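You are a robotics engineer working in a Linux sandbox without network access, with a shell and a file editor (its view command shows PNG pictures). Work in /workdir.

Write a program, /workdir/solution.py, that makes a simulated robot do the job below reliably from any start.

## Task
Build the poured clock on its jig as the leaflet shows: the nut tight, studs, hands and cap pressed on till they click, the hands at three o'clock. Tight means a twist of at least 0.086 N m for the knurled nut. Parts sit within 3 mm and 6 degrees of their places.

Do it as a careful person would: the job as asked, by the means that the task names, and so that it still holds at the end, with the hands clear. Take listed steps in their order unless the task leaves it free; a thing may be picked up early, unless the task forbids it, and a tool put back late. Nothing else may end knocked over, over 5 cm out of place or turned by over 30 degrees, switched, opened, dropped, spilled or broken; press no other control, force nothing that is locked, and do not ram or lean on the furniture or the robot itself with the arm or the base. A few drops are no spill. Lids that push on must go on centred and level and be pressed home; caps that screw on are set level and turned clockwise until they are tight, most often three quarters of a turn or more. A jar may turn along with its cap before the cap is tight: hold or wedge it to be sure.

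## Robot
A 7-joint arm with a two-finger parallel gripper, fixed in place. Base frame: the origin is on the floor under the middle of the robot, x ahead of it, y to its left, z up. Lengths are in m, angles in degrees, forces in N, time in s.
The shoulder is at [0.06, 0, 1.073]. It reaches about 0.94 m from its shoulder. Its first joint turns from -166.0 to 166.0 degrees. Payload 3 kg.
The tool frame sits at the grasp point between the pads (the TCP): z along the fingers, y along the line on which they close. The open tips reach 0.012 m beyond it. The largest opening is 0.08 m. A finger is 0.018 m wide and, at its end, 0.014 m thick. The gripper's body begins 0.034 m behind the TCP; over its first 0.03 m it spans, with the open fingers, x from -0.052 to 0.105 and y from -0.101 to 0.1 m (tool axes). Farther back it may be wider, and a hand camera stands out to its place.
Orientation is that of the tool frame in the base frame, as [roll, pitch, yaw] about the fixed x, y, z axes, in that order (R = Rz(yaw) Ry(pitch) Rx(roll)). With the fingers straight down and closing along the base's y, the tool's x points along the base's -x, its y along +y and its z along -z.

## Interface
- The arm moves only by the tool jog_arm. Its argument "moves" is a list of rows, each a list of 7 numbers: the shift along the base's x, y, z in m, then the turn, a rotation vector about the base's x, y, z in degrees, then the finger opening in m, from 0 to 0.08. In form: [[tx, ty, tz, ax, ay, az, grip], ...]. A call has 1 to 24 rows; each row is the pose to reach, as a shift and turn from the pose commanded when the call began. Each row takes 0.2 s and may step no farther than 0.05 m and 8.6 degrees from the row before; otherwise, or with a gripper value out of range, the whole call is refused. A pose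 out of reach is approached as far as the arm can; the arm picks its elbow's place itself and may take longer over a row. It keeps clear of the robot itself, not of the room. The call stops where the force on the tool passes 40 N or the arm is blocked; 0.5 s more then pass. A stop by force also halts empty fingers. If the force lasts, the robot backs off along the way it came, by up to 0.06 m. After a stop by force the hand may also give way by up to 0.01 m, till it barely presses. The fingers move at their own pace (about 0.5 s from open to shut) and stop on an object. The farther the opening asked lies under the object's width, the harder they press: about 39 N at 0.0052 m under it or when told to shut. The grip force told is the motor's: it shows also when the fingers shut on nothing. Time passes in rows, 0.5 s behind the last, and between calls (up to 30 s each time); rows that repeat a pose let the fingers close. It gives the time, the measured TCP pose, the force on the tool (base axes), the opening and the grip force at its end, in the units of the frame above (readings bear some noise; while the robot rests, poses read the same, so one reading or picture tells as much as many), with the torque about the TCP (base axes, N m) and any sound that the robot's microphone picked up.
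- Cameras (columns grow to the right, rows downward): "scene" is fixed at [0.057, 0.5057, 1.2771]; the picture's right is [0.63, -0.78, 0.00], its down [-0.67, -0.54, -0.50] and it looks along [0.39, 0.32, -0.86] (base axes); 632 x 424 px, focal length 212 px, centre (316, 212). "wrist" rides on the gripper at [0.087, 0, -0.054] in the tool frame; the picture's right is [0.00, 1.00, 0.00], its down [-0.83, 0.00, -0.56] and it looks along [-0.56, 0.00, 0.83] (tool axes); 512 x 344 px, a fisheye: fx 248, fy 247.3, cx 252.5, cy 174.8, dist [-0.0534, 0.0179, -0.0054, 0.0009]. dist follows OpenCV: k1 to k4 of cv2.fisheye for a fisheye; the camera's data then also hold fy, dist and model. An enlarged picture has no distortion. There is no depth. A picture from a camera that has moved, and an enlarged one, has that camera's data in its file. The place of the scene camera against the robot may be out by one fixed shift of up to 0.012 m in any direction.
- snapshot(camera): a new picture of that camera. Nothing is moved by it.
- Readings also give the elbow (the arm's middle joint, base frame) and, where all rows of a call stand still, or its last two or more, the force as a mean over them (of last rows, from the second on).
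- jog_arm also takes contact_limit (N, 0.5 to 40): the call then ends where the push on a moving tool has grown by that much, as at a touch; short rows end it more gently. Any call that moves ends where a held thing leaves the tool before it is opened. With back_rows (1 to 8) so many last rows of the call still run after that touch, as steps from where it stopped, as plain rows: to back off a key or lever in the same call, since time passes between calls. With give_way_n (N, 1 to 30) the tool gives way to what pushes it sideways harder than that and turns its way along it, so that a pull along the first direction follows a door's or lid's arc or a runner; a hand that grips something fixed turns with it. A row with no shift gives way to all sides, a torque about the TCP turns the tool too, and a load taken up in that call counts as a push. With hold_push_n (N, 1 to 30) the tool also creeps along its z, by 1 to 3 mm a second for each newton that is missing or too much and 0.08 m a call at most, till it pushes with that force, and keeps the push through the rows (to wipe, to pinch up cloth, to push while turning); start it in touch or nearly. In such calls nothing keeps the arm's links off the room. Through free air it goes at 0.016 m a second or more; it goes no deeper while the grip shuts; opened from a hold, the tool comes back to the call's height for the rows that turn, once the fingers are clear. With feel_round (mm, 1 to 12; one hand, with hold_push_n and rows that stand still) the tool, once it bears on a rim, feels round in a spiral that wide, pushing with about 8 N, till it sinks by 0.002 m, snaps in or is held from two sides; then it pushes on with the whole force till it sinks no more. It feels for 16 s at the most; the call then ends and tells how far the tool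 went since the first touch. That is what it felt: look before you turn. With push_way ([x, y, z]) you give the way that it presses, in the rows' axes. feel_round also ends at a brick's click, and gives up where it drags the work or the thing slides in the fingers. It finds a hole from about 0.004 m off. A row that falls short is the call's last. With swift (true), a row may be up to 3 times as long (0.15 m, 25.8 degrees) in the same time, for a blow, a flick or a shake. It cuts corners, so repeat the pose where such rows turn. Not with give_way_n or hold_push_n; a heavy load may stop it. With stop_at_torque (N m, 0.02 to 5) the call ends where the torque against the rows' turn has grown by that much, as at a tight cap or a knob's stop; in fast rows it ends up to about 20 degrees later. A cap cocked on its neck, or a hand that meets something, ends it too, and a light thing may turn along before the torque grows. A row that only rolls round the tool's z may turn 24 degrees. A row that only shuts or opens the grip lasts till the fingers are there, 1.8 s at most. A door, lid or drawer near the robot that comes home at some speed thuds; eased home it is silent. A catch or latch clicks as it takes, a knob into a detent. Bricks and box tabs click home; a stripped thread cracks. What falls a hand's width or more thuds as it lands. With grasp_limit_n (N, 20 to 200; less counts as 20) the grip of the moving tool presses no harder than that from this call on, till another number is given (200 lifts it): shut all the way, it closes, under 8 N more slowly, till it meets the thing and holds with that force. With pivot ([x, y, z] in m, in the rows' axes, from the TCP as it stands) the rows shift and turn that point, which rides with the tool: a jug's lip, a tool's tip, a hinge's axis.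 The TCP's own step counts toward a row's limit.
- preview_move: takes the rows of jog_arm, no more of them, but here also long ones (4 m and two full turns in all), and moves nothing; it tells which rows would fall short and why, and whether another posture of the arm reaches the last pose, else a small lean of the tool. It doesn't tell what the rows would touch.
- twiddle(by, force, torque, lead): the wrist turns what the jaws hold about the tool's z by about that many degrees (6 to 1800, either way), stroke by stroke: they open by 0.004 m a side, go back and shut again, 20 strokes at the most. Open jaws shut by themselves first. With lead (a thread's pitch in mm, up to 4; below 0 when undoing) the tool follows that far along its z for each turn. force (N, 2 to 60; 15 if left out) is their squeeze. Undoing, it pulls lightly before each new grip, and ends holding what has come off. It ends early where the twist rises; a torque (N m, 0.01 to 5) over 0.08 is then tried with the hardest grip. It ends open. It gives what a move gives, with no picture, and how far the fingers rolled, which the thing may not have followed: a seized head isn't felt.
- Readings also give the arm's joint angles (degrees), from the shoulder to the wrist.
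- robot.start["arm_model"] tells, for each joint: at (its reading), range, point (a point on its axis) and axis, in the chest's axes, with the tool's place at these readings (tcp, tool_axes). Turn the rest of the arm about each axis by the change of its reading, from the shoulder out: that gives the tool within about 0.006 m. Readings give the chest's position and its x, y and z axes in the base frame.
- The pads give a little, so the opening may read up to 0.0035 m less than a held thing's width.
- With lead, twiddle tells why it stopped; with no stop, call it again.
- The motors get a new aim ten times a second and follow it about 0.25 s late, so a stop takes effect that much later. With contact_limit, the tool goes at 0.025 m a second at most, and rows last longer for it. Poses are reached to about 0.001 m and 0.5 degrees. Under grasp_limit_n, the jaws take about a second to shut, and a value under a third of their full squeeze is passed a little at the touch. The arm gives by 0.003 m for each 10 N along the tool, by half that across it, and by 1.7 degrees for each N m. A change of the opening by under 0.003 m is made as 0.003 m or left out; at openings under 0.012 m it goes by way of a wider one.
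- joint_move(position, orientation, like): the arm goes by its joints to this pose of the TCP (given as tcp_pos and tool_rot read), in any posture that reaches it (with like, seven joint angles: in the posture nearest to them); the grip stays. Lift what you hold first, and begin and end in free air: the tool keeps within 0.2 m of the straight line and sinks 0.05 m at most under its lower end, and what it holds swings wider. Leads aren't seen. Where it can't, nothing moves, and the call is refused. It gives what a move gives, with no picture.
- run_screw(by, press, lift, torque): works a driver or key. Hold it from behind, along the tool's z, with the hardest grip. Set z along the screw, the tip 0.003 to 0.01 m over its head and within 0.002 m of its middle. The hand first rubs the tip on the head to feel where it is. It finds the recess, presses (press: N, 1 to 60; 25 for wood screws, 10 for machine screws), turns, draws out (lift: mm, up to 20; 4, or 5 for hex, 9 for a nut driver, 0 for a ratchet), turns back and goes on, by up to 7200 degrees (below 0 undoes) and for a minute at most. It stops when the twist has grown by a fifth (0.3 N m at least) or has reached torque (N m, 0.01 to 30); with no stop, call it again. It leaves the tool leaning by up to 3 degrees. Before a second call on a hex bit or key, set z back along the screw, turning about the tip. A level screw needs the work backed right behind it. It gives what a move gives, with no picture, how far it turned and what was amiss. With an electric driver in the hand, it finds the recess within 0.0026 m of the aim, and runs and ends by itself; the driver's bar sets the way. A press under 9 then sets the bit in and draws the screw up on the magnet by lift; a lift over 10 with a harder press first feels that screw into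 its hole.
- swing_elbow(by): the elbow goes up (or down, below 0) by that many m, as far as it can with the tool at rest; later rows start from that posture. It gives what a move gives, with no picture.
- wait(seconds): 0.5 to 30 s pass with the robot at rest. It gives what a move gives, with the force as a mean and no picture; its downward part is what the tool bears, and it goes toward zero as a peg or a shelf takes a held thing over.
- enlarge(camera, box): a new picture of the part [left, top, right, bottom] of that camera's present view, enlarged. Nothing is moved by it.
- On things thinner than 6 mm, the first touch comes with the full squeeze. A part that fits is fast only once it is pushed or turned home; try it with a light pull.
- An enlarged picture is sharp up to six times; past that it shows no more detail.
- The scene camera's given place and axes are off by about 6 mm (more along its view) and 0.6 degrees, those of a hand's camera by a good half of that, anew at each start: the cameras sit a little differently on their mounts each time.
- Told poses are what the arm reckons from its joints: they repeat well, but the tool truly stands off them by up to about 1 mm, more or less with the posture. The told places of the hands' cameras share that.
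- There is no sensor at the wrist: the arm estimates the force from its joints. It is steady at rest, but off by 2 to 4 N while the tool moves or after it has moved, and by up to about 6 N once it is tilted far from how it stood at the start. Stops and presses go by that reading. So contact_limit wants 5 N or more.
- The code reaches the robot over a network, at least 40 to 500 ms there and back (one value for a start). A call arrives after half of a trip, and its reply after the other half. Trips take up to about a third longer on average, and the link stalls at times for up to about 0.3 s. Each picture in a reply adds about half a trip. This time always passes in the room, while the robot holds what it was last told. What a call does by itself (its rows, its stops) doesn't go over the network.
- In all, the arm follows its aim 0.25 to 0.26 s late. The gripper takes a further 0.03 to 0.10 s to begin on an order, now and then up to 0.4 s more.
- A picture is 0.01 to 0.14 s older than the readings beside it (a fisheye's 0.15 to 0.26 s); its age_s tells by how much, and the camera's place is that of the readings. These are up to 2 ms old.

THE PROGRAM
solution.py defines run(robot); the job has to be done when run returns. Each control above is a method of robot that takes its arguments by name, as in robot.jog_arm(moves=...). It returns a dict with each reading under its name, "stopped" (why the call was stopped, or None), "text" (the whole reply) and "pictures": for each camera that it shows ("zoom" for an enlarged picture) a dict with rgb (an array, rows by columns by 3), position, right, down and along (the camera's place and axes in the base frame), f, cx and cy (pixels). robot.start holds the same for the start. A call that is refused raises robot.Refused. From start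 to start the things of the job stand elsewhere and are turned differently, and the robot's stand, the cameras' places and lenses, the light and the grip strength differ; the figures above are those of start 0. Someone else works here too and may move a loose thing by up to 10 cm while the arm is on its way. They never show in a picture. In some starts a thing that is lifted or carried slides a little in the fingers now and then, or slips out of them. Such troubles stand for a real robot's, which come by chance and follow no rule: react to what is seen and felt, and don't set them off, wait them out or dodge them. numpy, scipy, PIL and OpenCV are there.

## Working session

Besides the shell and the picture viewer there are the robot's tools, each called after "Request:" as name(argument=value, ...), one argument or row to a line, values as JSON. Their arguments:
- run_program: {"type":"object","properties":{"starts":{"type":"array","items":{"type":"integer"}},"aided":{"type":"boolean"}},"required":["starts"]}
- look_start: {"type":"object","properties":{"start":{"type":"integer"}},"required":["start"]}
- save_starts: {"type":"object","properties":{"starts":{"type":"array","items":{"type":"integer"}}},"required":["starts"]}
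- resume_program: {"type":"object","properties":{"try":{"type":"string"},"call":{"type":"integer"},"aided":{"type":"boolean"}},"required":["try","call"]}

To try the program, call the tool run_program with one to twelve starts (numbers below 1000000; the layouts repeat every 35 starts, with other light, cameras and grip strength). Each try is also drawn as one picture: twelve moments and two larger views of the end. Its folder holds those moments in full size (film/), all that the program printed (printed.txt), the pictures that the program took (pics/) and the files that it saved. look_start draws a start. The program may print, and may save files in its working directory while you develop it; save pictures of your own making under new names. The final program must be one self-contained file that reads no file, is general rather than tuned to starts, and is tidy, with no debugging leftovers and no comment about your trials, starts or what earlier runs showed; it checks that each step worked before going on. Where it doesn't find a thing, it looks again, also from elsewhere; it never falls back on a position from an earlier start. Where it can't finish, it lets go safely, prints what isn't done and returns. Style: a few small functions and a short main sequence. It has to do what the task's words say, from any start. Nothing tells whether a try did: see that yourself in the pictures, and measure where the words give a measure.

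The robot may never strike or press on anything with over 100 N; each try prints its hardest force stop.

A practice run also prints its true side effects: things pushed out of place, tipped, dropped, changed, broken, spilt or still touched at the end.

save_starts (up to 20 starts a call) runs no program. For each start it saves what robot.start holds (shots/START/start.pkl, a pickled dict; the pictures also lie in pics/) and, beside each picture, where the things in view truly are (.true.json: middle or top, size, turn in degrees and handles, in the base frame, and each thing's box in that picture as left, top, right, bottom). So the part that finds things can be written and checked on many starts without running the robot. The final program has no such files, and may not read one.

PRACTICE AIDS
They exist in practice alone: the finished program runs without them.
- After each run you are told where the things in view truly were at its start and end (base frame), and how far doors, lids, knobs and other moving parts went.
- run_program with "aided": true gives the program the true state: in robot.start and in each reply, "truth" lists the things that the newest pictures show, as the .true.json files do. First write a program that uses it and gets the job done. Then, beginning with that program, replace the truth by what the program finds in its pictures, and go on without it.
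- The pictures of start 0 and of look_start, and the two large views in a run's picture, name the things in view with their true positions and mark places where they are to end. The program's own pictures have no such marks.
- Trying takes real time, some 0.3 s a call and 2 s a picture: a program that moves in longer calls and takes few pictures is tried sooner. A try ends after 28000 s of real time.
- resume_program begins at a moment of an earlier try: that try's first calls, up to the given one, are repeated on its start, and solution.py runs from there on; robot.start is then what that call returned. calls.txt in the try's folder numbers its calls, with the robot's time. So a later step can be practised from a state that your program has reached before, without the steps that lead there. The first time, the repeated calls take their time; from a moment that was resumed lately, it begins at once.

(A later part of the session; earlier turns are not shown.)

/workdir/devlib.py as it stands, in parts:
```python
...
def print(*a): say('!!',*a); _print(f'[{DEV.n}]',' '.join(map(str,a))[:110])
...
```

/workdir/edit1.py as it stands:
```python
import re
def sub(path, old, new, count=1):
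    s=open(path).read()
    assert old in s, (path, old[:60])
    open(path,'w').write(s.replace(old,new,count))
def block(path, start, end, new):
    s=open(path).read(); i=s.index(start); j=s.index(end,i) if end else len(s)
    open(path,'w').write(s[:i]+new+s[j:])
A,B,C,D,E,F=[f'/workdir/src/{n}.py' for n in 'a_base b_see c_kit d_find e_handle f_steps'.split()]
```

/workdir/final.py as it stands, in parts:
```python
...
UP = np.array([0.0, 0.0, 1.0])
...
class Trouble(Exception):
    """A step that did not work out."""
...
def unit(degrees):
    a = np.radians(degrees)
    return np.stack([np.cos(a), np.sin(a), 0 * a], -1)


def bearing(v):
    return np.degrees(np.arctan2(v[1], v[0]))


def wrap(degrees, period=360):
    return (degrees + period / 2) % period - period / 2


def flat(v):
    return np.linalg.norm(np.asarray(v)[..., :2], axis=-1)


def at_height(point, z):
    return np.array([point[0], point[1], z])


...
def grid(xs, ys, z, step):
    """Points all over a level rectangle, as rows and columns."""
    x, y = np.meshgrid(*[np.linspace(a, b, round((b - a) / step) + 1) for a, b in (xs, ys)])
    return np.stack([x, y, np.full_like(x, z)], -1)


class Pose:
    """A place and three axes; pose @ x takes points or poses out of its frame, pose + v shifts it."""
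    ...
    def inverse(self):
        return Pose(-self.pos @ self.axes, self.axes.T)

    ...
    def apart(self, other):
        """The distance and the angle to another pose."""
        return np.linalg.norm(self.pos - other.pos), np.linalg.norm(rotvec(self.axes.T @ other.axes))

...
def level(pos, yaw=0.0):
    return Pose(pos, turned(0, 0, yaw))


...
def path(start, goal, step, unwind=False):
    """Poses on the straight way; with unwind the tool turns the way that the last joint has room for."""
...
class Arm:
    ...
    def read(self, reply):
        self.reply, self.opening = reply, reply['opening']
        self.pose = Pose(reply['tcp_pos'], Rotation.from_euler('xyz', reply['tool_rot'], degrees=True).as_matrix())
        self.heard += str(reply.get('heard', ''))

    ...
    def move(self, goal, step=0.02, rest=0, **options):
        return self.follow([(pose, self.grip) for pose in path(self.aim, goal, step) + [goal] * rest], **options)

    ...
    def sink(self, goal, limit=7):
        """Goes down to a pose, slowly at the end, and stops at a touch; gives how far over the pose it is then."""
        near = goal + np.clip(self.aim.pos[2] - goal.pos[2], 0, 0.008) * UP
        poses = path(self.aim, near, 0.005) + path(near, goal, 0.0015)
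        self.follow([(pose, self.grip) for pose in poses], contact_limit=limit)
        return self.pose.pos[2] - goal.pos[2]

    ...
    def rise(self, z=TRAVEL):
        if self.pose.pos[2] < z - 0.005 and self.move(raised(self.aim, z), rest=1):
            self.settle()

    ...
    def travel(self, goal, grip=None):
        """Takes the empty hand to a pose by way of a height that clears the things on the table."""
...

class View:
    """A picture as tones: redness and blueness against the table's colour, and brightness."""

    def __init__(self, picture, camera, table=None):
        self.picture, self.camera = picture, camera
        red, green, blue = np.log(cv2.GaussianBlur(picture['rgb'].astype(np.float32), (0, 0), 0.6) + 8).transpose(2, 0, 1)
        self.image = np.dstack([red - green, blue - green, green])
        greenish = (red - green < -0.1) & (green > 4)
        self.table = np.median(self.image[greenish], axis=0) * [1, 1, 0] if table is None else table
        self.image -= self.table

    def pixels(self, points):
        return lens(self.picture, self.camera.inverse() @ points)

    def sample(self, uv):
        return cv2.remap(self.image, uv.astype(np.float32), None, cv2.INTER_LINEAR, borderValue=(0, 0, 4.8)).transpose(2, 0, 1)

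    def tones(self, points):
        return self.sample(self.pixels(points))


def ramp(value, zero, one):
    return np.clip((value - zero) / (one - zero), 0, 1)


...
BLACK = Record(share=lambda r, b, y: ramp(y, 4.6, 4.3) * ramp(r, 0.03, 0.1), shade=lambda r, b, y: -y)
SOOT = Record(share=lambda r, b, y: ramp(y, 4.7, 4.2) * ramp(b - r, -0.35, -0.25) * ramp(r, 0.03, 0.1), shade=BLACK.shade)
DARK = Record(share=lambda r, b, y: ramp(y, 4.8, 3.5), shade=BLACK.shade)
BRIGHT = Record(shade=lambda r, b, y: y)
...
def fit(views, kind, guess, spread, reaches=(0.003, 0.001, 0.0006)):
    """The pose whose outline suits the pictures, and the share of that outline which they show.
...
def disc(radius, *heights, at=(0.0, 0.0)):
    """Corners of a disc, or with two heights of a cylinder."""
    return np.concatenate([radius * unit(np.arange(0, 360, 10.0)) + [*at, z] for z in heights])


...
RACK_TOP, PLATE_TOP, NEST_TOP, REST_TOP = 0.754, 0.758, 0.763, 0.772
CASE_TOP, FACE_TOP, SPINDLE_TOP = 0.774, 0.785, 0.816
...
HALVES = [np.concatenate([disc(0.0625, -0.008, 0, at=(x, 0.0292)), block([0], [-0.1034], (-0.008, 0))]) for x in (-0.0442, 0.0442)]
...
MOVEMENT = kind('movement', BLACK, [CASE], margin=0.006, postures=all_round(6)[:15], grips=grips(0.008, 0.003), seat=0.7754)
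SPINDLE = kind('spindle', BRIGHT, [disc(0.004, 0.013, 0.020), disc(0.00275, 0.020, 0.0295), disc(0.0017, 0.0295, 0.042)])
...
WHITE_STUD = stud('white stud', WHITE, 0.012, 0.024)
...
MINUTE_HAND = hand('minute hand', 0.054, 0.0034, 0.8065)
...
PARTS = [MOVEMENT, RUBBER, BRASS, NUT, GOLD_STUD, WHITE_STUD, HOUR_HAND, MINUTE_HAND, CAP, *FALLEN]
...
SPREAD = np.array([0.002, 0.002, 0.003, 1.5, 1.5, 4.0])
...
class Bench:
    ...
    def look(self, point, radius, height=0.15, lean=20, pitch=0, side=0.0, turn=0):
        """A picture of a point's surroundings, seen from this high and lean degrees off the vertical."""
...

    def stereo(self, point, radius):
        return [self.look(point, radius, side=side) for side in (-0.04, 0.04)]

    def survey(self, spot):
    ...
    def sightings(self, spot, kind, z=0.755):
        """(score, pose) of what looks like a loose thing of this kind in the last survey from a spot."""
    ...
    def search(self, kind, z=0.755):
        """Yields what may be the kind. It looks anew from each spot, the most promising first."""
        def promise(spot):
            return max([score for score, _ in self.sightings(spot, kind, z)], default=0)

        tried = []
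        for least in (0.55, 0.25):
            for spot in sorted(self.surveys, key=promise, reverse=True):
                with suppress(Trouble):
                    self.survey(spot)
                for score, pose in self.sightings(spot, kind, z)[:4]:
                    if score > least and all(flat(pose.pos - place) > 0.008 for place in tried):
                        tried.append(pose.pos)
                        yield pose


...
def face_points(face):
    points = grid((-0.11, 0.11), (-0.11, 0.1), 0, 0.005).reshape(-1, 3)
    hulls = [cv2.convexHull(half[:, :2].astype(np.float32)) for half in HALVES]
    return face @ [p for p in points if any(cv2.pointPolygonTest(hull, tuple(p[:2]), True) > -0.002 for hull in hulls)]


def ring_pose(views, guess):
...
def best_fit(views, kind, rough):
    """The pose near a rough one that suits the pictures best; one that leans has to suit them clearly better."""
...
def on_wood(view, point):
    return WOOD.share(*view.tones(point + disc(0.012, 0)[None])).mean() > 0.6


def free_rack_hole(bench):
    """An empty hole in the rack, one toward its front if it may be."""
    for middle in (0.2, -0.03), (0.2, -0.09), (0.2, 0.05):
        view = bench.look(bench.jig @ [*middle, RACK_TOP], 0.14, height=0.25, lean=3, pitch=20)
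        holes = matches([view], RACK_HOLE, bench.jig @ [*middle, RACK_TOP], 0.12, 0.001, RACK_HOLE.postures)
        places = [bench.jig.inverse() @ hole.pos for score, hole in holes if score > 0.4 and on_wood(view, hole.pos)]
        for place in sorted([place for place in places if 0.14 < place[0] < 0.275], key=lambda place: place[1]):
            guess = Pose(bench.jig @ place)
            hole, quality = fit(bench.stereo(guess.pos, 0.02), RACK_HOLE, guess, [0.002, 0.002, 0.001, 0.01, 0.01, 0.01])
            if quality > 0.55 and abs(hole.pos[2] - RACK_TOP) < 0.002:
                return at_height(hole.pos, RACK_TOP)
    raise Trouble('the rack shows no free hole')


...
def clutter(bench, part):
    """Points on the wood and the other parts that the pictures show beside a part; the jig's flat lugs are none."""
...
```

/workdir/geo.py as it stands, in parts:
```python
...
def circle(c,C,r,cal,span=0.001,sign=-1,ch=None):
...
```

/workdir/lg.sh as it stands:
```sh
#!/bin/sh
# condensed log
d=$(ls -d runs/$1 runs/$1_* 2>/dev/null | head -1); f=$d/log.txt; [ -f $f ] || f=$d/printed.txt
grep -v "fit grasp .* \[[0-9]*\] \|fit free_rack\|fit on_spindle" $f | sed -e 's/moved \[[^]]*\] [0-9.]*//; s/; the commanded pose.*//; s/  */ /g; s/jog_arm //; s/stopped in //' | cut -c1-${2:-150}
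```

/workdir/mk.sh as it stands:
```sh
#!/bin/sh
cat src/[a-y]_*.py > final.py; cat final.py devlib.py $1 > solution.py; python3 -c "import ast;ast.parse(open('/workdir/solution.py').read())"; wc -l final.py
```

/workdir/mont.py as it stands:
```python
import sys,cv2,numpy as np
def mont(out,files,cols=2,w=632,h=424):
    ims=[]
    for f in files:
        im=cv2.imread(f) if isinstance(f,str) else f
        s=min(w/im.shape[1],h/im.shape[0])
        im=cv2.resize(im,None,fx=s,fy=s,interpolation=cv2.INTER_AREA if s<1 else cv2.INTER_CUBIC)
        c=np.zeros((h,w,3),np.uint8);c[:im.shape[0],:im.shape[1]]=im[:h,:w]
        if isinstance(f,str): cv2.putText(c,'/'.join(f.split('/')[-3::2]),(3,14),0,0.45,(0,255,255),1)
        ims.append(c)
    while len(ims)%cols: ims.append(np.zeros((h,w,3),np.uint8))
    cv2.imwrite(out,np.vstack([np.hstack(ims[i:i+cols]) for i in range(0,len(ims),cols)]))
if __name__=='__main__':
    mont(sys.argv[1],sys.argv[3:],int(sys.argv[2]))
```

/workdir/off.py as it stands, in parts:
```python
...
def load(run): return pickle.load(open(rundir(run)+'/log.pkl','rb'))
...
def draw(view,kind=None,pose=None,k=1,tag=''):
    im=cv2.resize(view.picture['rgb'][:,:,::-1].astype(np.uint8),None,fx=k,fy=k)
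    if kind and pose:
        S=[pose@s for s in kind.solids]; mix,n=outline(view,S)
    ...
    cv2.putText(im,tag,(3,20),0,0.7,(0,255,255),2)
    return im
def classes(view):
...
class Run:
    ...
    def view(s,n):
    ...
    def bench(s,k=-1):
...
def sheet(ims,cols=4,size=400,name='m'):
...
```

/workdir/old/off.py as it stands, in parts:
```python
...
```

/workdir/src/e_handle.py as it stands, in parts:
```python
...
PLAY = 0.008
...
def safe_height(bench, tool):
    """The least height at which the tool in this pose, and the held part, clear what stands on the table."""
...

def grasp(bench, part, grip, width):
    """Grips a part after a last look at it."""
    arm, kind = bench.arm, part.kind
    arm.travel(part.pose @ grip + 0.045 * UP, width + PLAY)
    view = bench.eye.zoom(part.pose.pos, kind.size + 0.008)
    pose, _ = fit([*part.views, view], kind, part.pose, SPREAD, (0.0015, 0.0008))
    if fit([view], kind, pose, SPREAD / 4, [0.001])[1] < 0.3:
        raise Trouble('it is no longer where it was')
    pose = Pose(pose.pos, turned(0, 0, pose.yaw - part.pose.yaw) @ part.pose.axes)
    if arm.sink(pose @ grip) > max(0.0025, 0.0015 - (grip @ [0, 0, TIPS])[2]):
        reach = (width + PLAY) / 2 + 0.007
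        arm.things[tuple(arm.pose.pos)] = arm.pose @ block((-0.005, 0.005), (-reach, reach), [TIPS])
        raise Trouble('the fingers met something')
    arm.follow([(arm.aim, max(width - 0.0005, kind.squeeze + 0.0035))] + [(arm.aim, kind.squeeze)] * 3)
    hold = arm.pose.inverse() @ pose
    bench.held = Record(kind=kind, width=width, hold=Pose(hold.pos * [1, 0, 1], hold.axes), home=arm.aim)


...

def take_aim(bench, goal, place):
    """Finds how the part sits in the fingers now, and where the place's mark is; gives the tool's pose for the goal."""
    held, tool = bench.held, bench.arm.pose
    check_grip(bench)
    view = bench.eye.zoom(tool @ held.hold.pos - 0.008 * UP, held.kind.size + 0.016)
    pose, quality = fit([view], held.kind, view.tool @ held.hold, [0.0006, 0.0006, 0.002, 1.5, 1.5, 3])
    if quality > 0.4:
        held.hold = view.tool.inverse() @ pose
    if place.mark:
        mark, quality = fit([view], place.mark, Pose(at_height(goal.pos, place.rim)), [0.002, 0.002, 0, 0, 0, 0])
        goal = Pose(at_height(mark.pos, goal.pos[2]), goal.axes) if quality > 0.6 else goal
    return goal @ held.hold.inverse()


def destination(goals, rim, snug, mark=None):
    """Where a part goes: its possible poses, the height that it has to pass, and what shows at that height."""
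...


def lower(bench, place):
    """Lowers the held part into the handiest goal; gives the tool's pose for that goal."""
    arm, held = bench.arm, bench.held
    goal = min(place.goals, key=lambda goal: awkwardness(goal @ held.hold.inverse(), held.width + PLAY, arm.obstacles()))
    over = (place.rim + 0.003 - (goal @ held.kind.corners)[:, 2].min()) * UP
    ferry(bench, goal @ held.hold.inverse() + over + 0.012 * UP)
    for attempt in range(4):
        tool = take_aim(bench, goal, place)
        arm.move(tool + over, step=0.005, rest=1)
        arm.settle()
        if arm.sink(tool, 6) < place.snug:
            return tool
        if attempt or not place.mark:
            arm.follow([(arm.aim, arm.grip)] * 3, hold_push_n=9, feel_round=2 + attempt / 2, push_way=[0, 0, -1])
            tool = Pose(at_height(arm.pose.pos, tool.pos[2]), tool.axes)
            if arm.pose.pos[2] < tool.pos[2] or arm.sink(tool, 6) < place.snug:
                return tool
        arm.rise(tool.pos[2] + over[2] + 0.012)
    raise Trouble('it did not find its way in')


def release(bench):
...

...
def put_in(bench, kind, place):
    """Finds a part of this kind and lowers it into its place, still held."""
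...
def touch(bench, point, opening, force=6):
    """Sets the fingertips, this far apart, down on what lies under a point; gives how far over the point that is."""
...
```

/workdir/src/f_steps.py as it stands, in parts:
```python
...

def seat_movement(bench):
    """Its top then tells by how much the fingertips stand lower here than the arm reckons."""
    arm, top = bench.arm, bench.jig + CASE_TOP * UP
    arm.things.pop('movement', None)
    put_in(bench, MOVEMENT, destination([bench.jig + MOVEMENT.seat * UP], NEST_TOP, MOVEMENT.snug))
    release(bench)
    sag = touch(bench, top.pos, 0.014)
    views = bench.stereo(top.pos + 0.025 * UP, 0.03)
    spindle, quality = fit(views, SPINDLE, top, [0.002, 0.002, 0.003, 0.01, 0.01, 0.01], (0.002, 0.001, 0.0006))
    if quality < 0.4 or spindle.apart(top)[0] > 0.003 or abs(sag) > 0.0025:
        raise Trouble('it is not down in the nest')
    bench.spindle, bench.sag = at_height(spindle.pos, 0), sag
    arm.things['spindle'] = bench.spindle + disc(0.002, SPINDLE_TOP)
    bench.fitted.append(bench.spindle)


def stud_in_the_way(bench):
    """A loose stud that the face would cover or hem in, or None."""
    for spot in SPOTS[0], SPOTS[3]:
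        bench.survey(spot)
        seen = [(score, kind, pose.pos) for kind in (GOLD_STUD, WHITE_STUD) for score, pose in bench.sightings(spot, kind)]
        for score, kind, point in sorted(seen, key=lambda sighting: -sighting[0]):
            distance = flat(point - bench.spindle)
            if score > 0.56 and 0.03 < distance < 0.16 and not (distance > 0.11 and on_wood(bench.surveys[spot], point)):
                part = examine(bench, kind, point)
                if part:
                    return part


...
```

```bash
cd /workdir; ./lg.sh 037_start35 220 | awk -F'[][ ]' '$2>=600 && $2<=720' | uniq | cut -c1-200 | head -50
```

```text
[601 1370] fit grasp white stud [184, 185, 186] [0.5046 0.4969 0.7513] yaw 0.2 tilt 0.5 q 0.97 | true [ 0.4 -0.9 -3.3] yaw -2.0 tilt 0 z [0.74, 0.756]
[606 1387] fit take_aim white stud [187] [0.3247 0.5781 0.8117] yaw 74.9 tilt 0.2 q 0.70 | true [ 0.3 -0.1 -2.7] yaw 72.0 tilt 0 z [0.8, 0.817]
[606 1387] fit take_aim ring [187] [0.3236 0.5766 0.785 ] yaw 0.0 tilt 0.0 q 1.00 
[606 1387] held [ 0.3237 0.1563 10.3034] w 0.0104 43.5 aim-pose [-0.5072 -0.3318 -0.1341] [24, 47, 45, 105, -45, 47, -43]
[608 1391] lowered: tool-goal [-0.2325 0.8389 0.896 ] F [-0.1, 0.0, 3.3]
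[609 1393] # [0.3232, 0.5776, 0.8002] F [-0.7, 0.8, 7.5] w 0.0108 
[610 1394] # [0.3236, 0.5777, 0.8003] F [-1.1, -1.5, 12.8] w 0.0108 
[611 1395] # [0.3235, 0.5776, 0.7991] F [-2.1, -4.1, 18.0] w 0.0108 {'heard': 'snap'}
[612 1396] pressed True [ 0.0675 0.2389 -0.604 ]
[613 1398] == measure_dial real 1976 cpu 157
[618 1406] fit find_nut nut [188, 189] [0.3073 0.5191 0.7904] yaw -0.2 tilt 0.1 q 0.87 
[620 1408] fit measure_dial studs [190] [0.3072 0.5195 0.7899] yaw -45.5 tilt 0.1 q 0.99 
[620 1408] == set_hand hour hand 3 real 1989 cpu 157
[626 1420] fit examine hour hand 0 [192, 193] [0.4949 0.2485 0.7587] yaw -50.1 tilt 0.0 q 0.97 
[626 1420] fit examine white stud 57 [192, 193] [0.4949 0.2485 0.7623] yaw -59.6 tilt 0.0 q 0.64 
[626 1420] grip at [ 0.324 -0.06 0.759] yaw 85 lean 0 shift 0 tips -2.5 w 0.014 clear [ 17. 14. 41. 48. 106.] over -281
[628 1429] fit grasp hour hand [192, 193, 194] [0.4947 0.2482 0.7592] yaw -49.3 tilt 0.9 q 0.99 
[634 1448] fit take_aim hour hand [195] [0.3075 0.5191 0.8341] yaw -45.5 tilt 0.3 q 0.86 
[634 1448] held [-0.0452 0.1634 9.3667] w 0.013 42.3 aim-pose [-0.2105 -0.1232 0.077 ] [20, 35, 44, 120, -38, 41, -45]
[636 1453] lowered: tool-goal [-0.0237 0.0945 0.9332] F [0.6, 0.0, 2.4]
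[642 1462] on_spindle hour hand (array([-0.0192, 0.1407, 0.9168]), np.float64(-0.4), np.float64(0.87), '')
[644 1467] fit grasp hour hand [196, 197, 198] [0.3073 0.5191 0.8001] yaw -45.4 tilt 1.2 q 0.92 
[648 1476] # [0.3076, 0.5195, 0.8091] F [-2.9, -3.3, 10.7] w 0.013 
[649 1477] # [0.3076, 0.5196, 0.809] F [-1.6, -4.1, 15.3] w 0.013 
[650 1479] # [0.3078, 0.5198, 0.8082] F [-2.1, -4.7, 19.5] w 0.013 {'heard': 'snap'}
[651 1480] pressed True [ 0.1878 0.3331 -0.3491]
[657 1489] on_spindle hour hand (array([-0.0818, 0.666 , -1.1259]), np.float64(-0.2), np.float64(0.81), '')
[657 1489] == set_hand minute hand 12 real 2113 cpu 169
[663 1499] fit examine white stud 0 [202, 203] [0.5583 0.2105 0.7629] yaw 0.0 tilt 0.0 q 0.64 
[663 1499] fit examine hour hand 0 [202, 203] [0.5593 0.2115 0.7587] yaw 40.6 tilt 0.0 q 0.79 
[663 1499] fit examine minute hand 0 [202, 203] [0.5593 0.2114 0.759 ] yaw 41.0 tilt 0.0 q 0.98 
[663 1499] fit examine white stud 57 [202, 203] [0.5589 0.2114 0.7621] yaw 30.0 tilt 0.0 q 0.60 
[663 1499] grip at [ 0.396 -0.041 0.759] yaw -4 lean 0 shift 35 tips -2.5 w 0.009 clear [ 6. 14. 41. 48. 106.] over -208
[663 1499] == stand_up real 2126 cpu 172
[665 1505] grip at [ 0.396 -0.041 0.759] yaw -4 lean 0 shift 35 tips -2.5 w 0.009 clear [ 6. 14. 41. 48. 106.] over -208
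[667 1509] fit grasp minute hand [202, 203, 205] [0.5591 0.2114 0.7593] yaw 40.8 tilt 0.9 q 0.98 
[670 1516] !! set_hand: it is not in the fingers
[672 1520] == set_hand minute hand 12 real 2145 cpu 172
[676 1525] on_spindle minute hand None
[698 1563] fit examine white stud 90 [217, 218] [0.3269 0.5018 0.7961] yaw -50.7 tilt 0.0 q 0.56 | true [ 38.1 1.2 -10.1] yaw 151.0 tilt 0 z [0.778, 0.795]
```

```bash
cd /workdir; cat > w2.py <<'E'
exec(open('/workdir/off.py').read())
R=Run('037_start35')
k=[i for i,s in enumerate(R.states) if s['call']==657][0]
b=R.bench(k)
views=[R.view(202),R.view(203)]
pose,q=best_fit(views,MINUTE_HAND,level([0.5593,0.2114,0.759],41))
part=Record(kind=MINUTE_HAND,pose=pose,views=views)
c=clutter(b,part)
hi=c[c[:,2]>0.756]
print(len(c),len(hi),np.round(pose.inverse()@hi,3)[:10])
ims=[]
for v in views:
    im=draw(v,MINUTE_HAND,pose)
    for u in v.pixels(hi): cv2.circle(im,(int(u[0]),int(u[1])),2,(0,0,255),-1)
    ims+=[im,classes(v)]
sheet(ims,4,450)
E
python3 w2.py
```

```text
1401 171 [[-0.025 -0.025  0.003]
 [-0.023 -0.026  0.003]
 [-0.022 -0.027  0.003]
 [-0.019 -0.03   0.003]
 [-0.018 -0.031  0.003]
 [-0.017 -0.032  0.003]
 [-0.025 -0.023  0.003]
 [-0.024 -0.024  0.003]
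 [-0.023 -0.025  0.003]
 [-0.021 -0.026  0.003]]
```

View /workdir/pics/m.png

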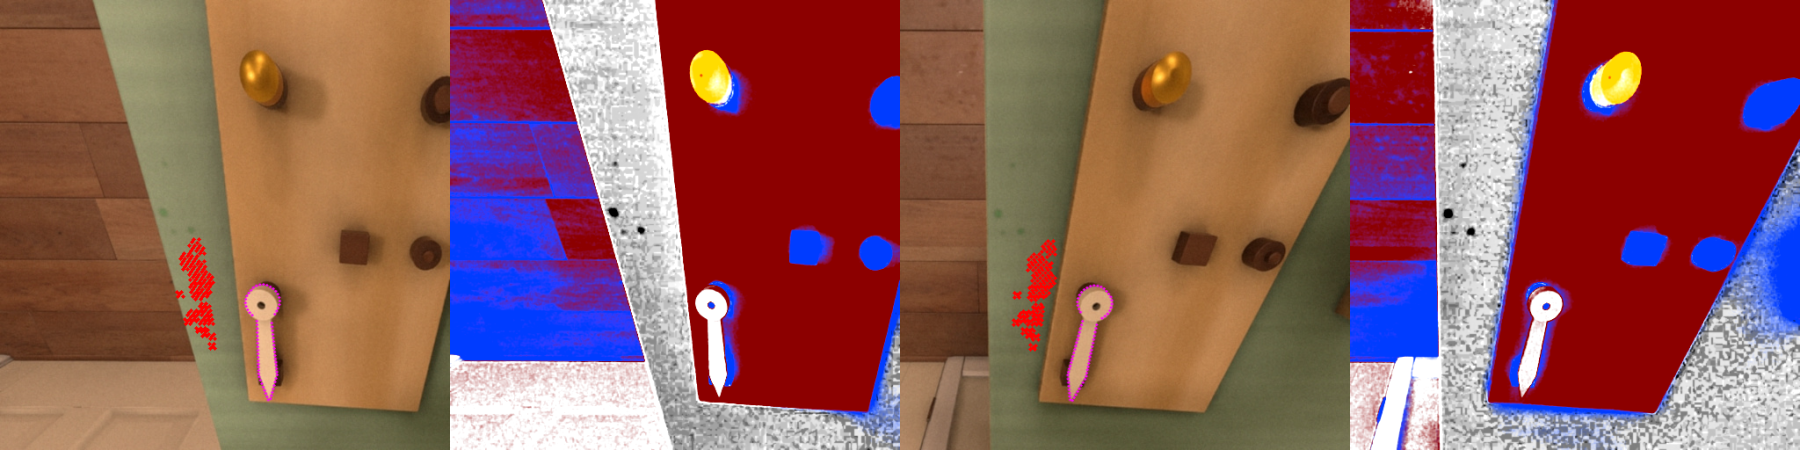

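```bash
cd /workdir; cat > w3.py <<'E'
exec(open('/workdir/off.py').read())
for name in sorted(glob.glob('runs/037_*'))+sorted(glob.glob('runs/032_*')):
    R=Run(name[5:]); out=[]
    for n in list(R.raw)[:220:4]:
        v=R.view(n); im=v.image[::6,::6].reshape(-1,3); raw=im+v.table
        m=(raw[:,0]<v.table[0]+0.16)&(raw[:,2]>4.2)&(np.abs(im[:,1])<0.15)
        if m.mean()>0.15: out.append([*np.median(im[m],axis=0),np.percentile(im[m][:,0],90),n])
    out=np.array(out)
    print(name[5:],np.round(v.table[:2],2),'r',np.round(np.percentile(out[:,0],(0,50,100)),2),'b',np.round(np.percentile(out[:,1],(0,50,100)),2),'y',np.round(np.percentile(out[:,2],(0,50,100)),1),'r90',round(out[:,3].max(),2),int(out[out[:,0].argmax(),4]))
E
python3 w3.py
```

```text
037_start35 [-0.1 -0.4] r [0.1  0.11 0.13] b [0.02 0.09 0.12] y [4.4 4.7 5.1] r90 0.15 217
037_start36 [-0.16 -0.15] r [-0.02 -0.    0.  ] b [-0.07  0.    0.02] y [4.6 5.1 5.3] r90 0.02 57
037_start38 [-0.19 -0.18] r [-0.01  0.    0.01] b [-0.1  -0.    0.03] y [4.6 5.  5.4] r90 0.04 13
037_start39 [-0.17 -0.21] r [-0.01  0.    0.  ] b [-0.06 -0.    0.  ] y [4.7 5.  5.1] r90 0.16 17
037_start41 [-0.15 -0.23] r [-0.02 -0.    0.01] b [-0.08 -0.01  0.03] y [4.4 4.9 5.3] r90 0.03 161
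037_start44 [-0.18 -0.22] r [-0.02 -0.    0.  ] b [-0.07 -0.02  0.01] y [4.5 4.9 5.2] r90 0.03 213
037_start48 [-0.23 -0.17] r [-0.01 -0.    0.01] b [-0.08 -0.01  0.  ] y [4.4 4.8 5. ] r90 0.04 105
037_start52 [-0.16 -0.2 ] r [-0.01 -0.    0.01] b [-0.05 -0.01  0.04] y [4.7 5.  5.3] r90 0.15 53
037_start75 [-0.19 -0.13] r [-0.02 -0.    0.01] b [-0.08 -0.02  0.02] y [4.3 4.8 5.2] r90 0.03 13
037_start82 [-0.15 -0.22] r [-0.02 -0.    0.01] b [-0.07 -0.01  0.02] y [4.5 4.9 5.1] r90 0.15 129
037_start85 [-0.22 -0.16] r [-0.01 -0.    0.15] b [-0.06 -0.01  0.09] y [4.7 5.  5.1] r90 0.16 61
037_start86 [-0.16 -0.18] r [-0.03 -0.01  0.01] b [-0.08 -0.01  0.02] y [4.4 4.9 5.2] r90 0.13 113
032_start0 [-0.22 -0.15] r [-0.02 -0.    0.01] b [-0.09 -0.02  0.01] y [4.5 4.8 5.1] r90 0.04 65
032_start1 [-0.18 -0.19] r [-0.03 -0.    0.01] b [-0.06 -0.    0.01] y [4.5 4.8 5.1] r90 0.15 105
032_start10 [-0.12 -0.24] r [-0.02  0.    0.01] b [-0.09 -0.01  0.02] y [4.5 4.9 5.1] r90 0.07 153
032_start11 [-0.25 -0.14] r [-0.02 -0.    0.01] b [-0.08  0.    0.03] y [4.6 5.  5.3] r90 0.14 181
032_start13 [-0.17 -0.2 ] r [-0.03 -0.    0.01] b [-0.08 -0.02  0.  ] y [4.4 4.8 5. ] r90 0.15 133
032_start14 [-0.15 -0.22] r [-0.01  0.    0.01] b [-0.06 -0.    0.01] y [4.7 5.  5.1] r90 0.15 17
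032_start17 [-0.19 -0.2 ] r [-0.03 -0.    0.01] b [-0.08 -0.    0.02] y [4.4 4.8 5.1] r90 0.14 97
032_start2 [-0.15 -0.23] r [-0.01 -0.    0.01] b [-0.06 -0.01  0.03] y [4.5 4.7 5.1] r90 0.03 121
032_start4 [-0.23 -0.15] r [-0.01 -0.    0.15] b [-0.06 -0.    0.12] y [4.7 5.  5.3] r90 0.16 121
032_start6 [-0.14 -0.28] r [-0.02 -0.    0.01] b [-0.09 -0.02  0.02] y [4.3 4.7 5. ] r90 0.03 105
032_start7 [-0.15 -0.27] r [-0.02  0.    0.1 ] b [-0.1  -0.    0.04] y [4.3 4.9 5.2] r90 0.13 161
032_start8 [-0.15 -0.2 ] r [-0.02 -0.    0.03] b [-0.08 -0.    0.02] y [4.5 4.8 5.1] r90 0.15 45
```

```bash
cd /workdir; ls shots | wc -l; cat > w4.py <<'E'
exec(open('/workdir/off.py').read())
def est(rgb):
    red, green, blue = np.log(cv2.GaussianBlur(rgb.astype(np.float32), (0, 0), 0.6) + 8).transpose(2, 0, 1)
    im=np.dstack([red-green,blue-green,green])
    g=(red-green<-0.1)&(green>4)
    old=np.median(im[g],axis=0)[:2] if g.any() else np.zeros(2)
    lit=im[green>4]
    m=lit[:,0]<np.percentile(lit[:,0],4)+0.06
    return old,np.median(lit[m],axis=0)[:2],g.mean(),m.sum()/g.size
rows=[]
for d in sorted(glob.glob('shots/*/start.pkl')):
    s=pickle.load(open(d,'rb'))
    o,n,a,b=est(s['pictures']['scene']['rgb']); rows.append([*o,*n,a,b])
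    if np.abs(o-n).max()>0.02: print(d,o,n,round(a,2),round(b,2))
rows=np.array(rows); print(len(rows),rows.min(0),rows.max(0))
rows=[]
for name in sorted(glob.glob('runs/03[1-7]_*')):
    if not os.path.exists(name+'/views.pkl'): continue
    r=pickle.load(open(name+'/views.pkl','rb'))
    o,n,a,b=est(cv2.imdecode(r['picture']['rgb'],1)); rows.append([*o,*n,a,b])
    if np.abs(o-n).max()>0.015: print(name,o,n,round(a,2),round(b,2))
rows=np.array(rows); print(len(rows),rows.min(0),rows.max(0))
E
python3 w4.py
```

```text
20
20 [-0.2201 -0.2768 -0.2205 -0.2768  0.0446  0.0427] [-0.1334 -0.1641 -0.133  -0.1635  0.3959  0.3858]
runs/037_start35 [0. 0.] [ 0.0145 -0.286 ] 0.0 0.59
41 [-0.2515 -0.2793 -0.2553 -0.286   0.      0.516 ] [ 0.      0.      0.0145 -0.1233  0.6988  0.6817]
```

```bash
cd /workdir; cp -r src old/src_037; cat > ed39.py <<'E'
from edit1 import *
sub(B,'''        greenish = (red - green < -0.1) & (green > 4)
        self.table = np.median(self.image[greenish], axis=0) * [1, 1, 0] if table is None else table
''','''        self.table = table_tones(self.image) if table is None else table
''')
sub(B,'''class View:
''','''def table_tones(image):
    """The table is the greenest thing in sight."""
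    lit = image[image[..., 2] > 4]
    return np.median(lit[lit[:, 0] < np.percentile(lit[:, 0], 2) + 0.06], axis=0) * [1, 1, 0]


class View:
''')
sub(B,"DARK = Record(share=lambda r, b, y: ramp(y, 4.8, 3.5), shade=BLACK.shade)","DARK = Record(share=lambda r, b, y: ramp(y - ndimage.uniform_filter(y, 15), 0, -0.9), shade=BLACK.shade)")
sub(D,"if score > 0.4 and on_wood(view, hole.pos)]","if score > 0.42 and on_wood(view, hole.pos)]")
sub(D,"0.14 < place[0] < 0.275","0.125 < place[0] < 0.28")
sub(D,'''    def stereo(self, point, radius):
        return [self.look(point, radius, side=side) for side in (-0.04, 0.04)]
''','''    def way_out(self, point):
        """The level direction away from the face, for a point that lies low by its edge; else zeros."""
        face = self.arm.things.get('face', UP[None])
        near = face[(flat(face - point) < 0.025) & (face[:, 2] > point[2] + 0.012)]
        return unit(bearing(point - near.mean(axis=0))) if len(near) else np.zeros(3)

    def stereo(self, point, radius):
        """Two pictures of a point, from a side where the face does not hide it."""
        way = self.way_out(point)
        turn = np.clip(wrap(bearing(way) - self.jig.yaw + 35) + 55, -80, 190) if way.any() else 0
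        return [self.look(point, radius, side=side, turn=turn) for side in (-0.04, 0.04)]
''')
sub(D,'''    points = grid((-0.11, 0.11), (-0.11, 0.1), 0, 0.005).reshape(-1, 3)
    hulls = [cv2.convexHull(half[:, :2].astype(np.float32)) for half in HALVES]
    return face @ [p for p in points if any(cv2.pointPolygonTest(hull, tuple(p[:2]), True) > -0.002 for hull in hulls)]
''','''    points = grid((-0.11, 0.11), (-0.11, 0.1), 0, 0.005).reshape(-1, 3)
    hulls = [cv2.convexHull(half[:, :2].astype(np.float32)) for half in HALVES]
    top = [p for p in points if any(cv2.pointPolygonTest(hull, tuple(p[:2]), True) > -0.001 for hull in hulls)]
    return face @ np.concatenate([top, *HALVES])
''')
sub(A,'''        near = goal + np.clip(self.aim.pos[2] - goal.pos[2], 0, 0.008) * UP
''','''        way = self.aim.pos - goal.pos
        near = goal + way * 0.008 / max(way[2], 0.008)
''')
sub(E,'''    arm.travel(part.pose @ grip + 0.045 * UP, width + PLAY)
''','''    arm.travel(part.pose @ grip @ Pose([0, 0, -0.045]), width + PLAY)
''')
sub(E,'''    if fit([view], kind, pose, SPREAD / 4, [0.001])[1] < 0.3:
''','''    if fit([view], kind, pose, SPREAD / 4, [0.001])[1] < 0.3 and not bench.way_out(pose.pos).any():
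''')
sub(E,'''    grasp(bench, part, grip, width)
    bench.arm.rise(safe_height(bench, bench.arm.aim))
''','''    arm, way = bench.arm, bench.way_out(part.pose.pos)
    grasp(bench, part, grip, width)
    if way.any():
        arm.move(arm.aim + 0.015 * way + 0.003 * UP, step=0.004)
    arm.rise(safe_height(bench, arm.aim))
''')
sub(E,'''def take_aim(bench, goal, place):
    """Finds how the part sits in the fingers now, and where the place's mark is; gives the tool's pose for the goal."""
''','''def take_aim(bench, goal, place, lean):
    """Finds how the part sits in the fingers now, and where the place's mark is; gives the tool's pose for the goal.

    lean: by about how much the part may have tipped in the fingers."""
''')
sub(E,"[0.0006, 0.0006, 0.002, 1.5, 1.5, 3])","[0.0006, 0.0006, 0.002, lean, lean, 3],\n                        (0.003, 0.003, 0.001, 0.0006))")
sub(E,"take_aim(bench, goal, place)\n        arm.move","take_aim(bench, goal, place, lean)\n        arm.move")
sub(E,"    for attempt in range(4):\n        tool = take_aim","    for attempt, lean in enumerate((1.5, 3 if place.mark else 6, 6, 6)):\n        tool = take_aim")
block(F,'def seat_movement','def stud_in_the_way','''def spindle_in_nest(bench):
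    """Where the spindle stands, if the movement is down in the nest; else None."""
    top = bench.jig + CASE_TOP * UP
    views = bench.stereo(top.pos + 0.025 * UP, 0.03)
    spindle, quality = fit(views, SPINDLE, top, [0.002, 0.002, 0.003, 0.01, 0.01, 0.01], (0.002, 0.001, 0.0006))
    return spindle if quality > 0.4 and spindle.apart(top)[0] < 0.003 else None


def seat_movement(bench):
    """Its top then tells by how much the fingertips stand lower here than the arm reckons."""
    bench.arm.things.pop('movement', None)
    spindle = bench.left_at is not None and spindle_in_nest(bench)
    if not spindle:
        put_in(bench, MOVEMENT, destination([bench.jig + MOVEMENT.seat * UP], NEST_TOP, MOVEMENT.snug))
        release(bench)
        spindle = spindle_in_nest(bench)
    if not spindle or abs(sag := touch(bench, at_height(spindle.pos, CASE_TOP), 0.016)) > 0.003:
        raise Trouble('it is not down in the nest')
    bench.spindle, bench.sag = at_height(spindle.pos, 0), sag
    bench.arm.things['spindle'] = bench.spindle + disc(0.002, SPINDLE_TOP)
    bench.fitted.append(bench.spindle)


''')
E
python3 ed39.py && ./mk.sh; python3 --version; cat > w5.py <<'E'
exec(open('/workdir/off.py').read())
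R=Run('037_start44')
k=[i for i,s in enumerate(R.states) if s['call']==465][0]
b=R.bench(k); b.fitted=R.states[k]['fitted']
b.arm.things['face']=face_points(level(at_height(b.spindle,FACE_TOP),b.jig.yaw))
true=b.jig@[0.109,0.038,0.75]
for n in range(126,165):
    v=R.view(n)
    if 'survey' not in v.tag: continue
    c=b.jig.inverse()@v.camera.pos; spot=(round(c[0],2),round(c[1]+0.019,2)); b.surveys[spot]=v
    s=b.sightings(spot,WHITE_STUD)
    print(n,spot,[(i,round(float(sc),2),np.round(b.jig.inverse()@p.pos,3).tolist()) for i,(sc,p) in enumerate(s) if flat(p.pos-true)<0.03],len(s),[round(float(x[0]),2) for x in s[:5]])
print(b.jig.axes.T@b.way_out(true))
E
python3 w5.py
```

```text
1334 final.py
Python 3.13.15
126 (np.float64(0.13), np.float64(0.1)) [(0, 0.53, [0.112, 0.042, 0.79])] 7 [0.53, 0.43, 0.3, 0.3, 0.3]
129 (np.float64(0.0), np.float64(0.06)) [] 7 [0.25, 0.25, 0.25, 0.25, 0.25]
130 (np.float64(0.27), np.float64(0.06)) [(0, 0.88, [0.113, 0.037, 0.755])] 6 [0.88, 0.64, 0.61, 0.49, 0.48]
135 (np.float64(-0.21), np.float64(-0.01)) [] 0 []
136 (np.float64(0.27), np.float64(-0.12)) [(0, 0.73, [0.112, 0.033, 0.755])] 7 [0.73, 0.55, 0.52, 0.52, 0.42]
137 (np.float64(-0.25), np.float64(-0.12)) [] 9 [0.39, 0.33, 0.33, 0.33, 0.33]
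138 (np.float64(-0.0), np.float64(-0.12)) [] 9 [0.55, 0.53, 0.41, 0.41, 0.35]
141 (np.float64(0.27), np.float64(0.06)) [(0, 0.87, [0.113, 0.037, 0.755])] 6 [0.87, 0.64, 0.6, 0.5, 0.49]
144 (np.float64(0.27), np.float64(-0.12)) [(0, 0.74, [0.112, 0.033, 0.755])] 6 [0.74, 0.58, 0.55, 0.51, 0.42]
145 (np.float64(0.13), np.float64(0.1)) [(0, 0.51, [0.112, 0.043, 0.79])] 5 [0.51, 0.31, 0.31, 0.31, 0.25]
148 (np.float64(-0.0), np.float64(-0.12)) [] 14 [0.56, 0.55, 0.37, 0.37, 0.37]
153 (np.float64(-0.25), np.float64(-0.12)) [] 7 [0.38, 0.38, 0.34, 0.34, 0.34]
158 (np.float64(0.0), np.float64(0.06)) [] 2 [0.26, 0.24]
159 (np.float64(-0.21), np.float64(-0.01)) [] 0 []
162 (np.float64(-0.06), np.float64(0.02)) [] 11 [0.42, 0.22, 0.22, 0.22, 0.22]
163 (np.float64(0.27), np.float64(0.06)) [(0, 0.89, [0.113, 0.037, 0.755])] 6 [0.89, 0.65, 0.6, 0.51, 0.49]
[0.9735 0.2288 0.    ]
```

```bash
cd /workdir; cat > ed40.py <<'E'
from edit1 import *
sub(D,"all(flat(pose.pos - place) > 0.008 for place in tried)","all(np.linalg.norm(pose.pos - place) > 0.008 for place in tried)")
sub(F,'''    if not spindle or abs(sag := touch(bench, at_height(spindle.pos, CASE_TOP), 0.016)) > 0.003:
''','''    sag = touch(bench, at_height(spindle.pos, CASE_TOP), 0.016) if spindle else np.inf
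    if abs(sag) > 0.003:
''')
E
python3 ed40.py; sed -i 's/^_wrap(.choose_grip.,after=_grip)/_wrap("take",before=lambda b,part,g,w:_grip((g,w),b,part,None))/' devlib.py; grep -n '_grip' devlib.py | cut -c1-120; ./mk.sh; cat > w6.py <<'E'
exec(open('/workdir/off.py').read())
# take_aim refit with the new reaches against the logged result
d=[]
for name in sorted(glob.glob('runs/037_*'))[:6]:
    R=Run(name[5:])
    for f in R.fits:
        if f['who']=='take_aim' and f['kind']!='ring':
            k=[p for p in PARTS if p.name==f['kind']][0]; v=R.view(f['views'][0])
            k=Record(solids=f['solids'],colour=k.colour)
            p,q=fit([v],k,Pose(*f['guess']),[0.0006,0.0006,0.002,1.5,1.5,3],(0.003,0.003,0.001,0.0006))
            p0,q0=fit([v],k,Pose(*f['guess']),[0.0006,0.0006,0.002,1.5,1.5,3])
            d.append((p.apart(p0)[0]*1e3,p.apart(p0)[1],q-q0))
            if d[-1][0]>0.5: print(name,f['views'],f['kind'],np.round(d[-1],2),round(q,2))
print(len(d),np.percentile(d,(0,50,95,100),axis=0))
E
python3 w6.py
```

```text
61:def _grip(r,bench,part,goals):
64:_wrap("take",before=lambda b,part,g,w:_grip((g,w),b,part,None))
1335 final.py
runs/037_start39 [39] movement [ 0.6   0.92 -0.02] 0.3
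runs/037_start39 [42] movement [ 0.99  0.41 -0.02] 0.28
90 [[ 0.0001  0.0002 -0.059 ]
 [ 0.0025  0.0064 -0.    ]
 [ 0.0712  0.2221  0.0075]
 [ 0.9914  1.5055  0.0368]]
```

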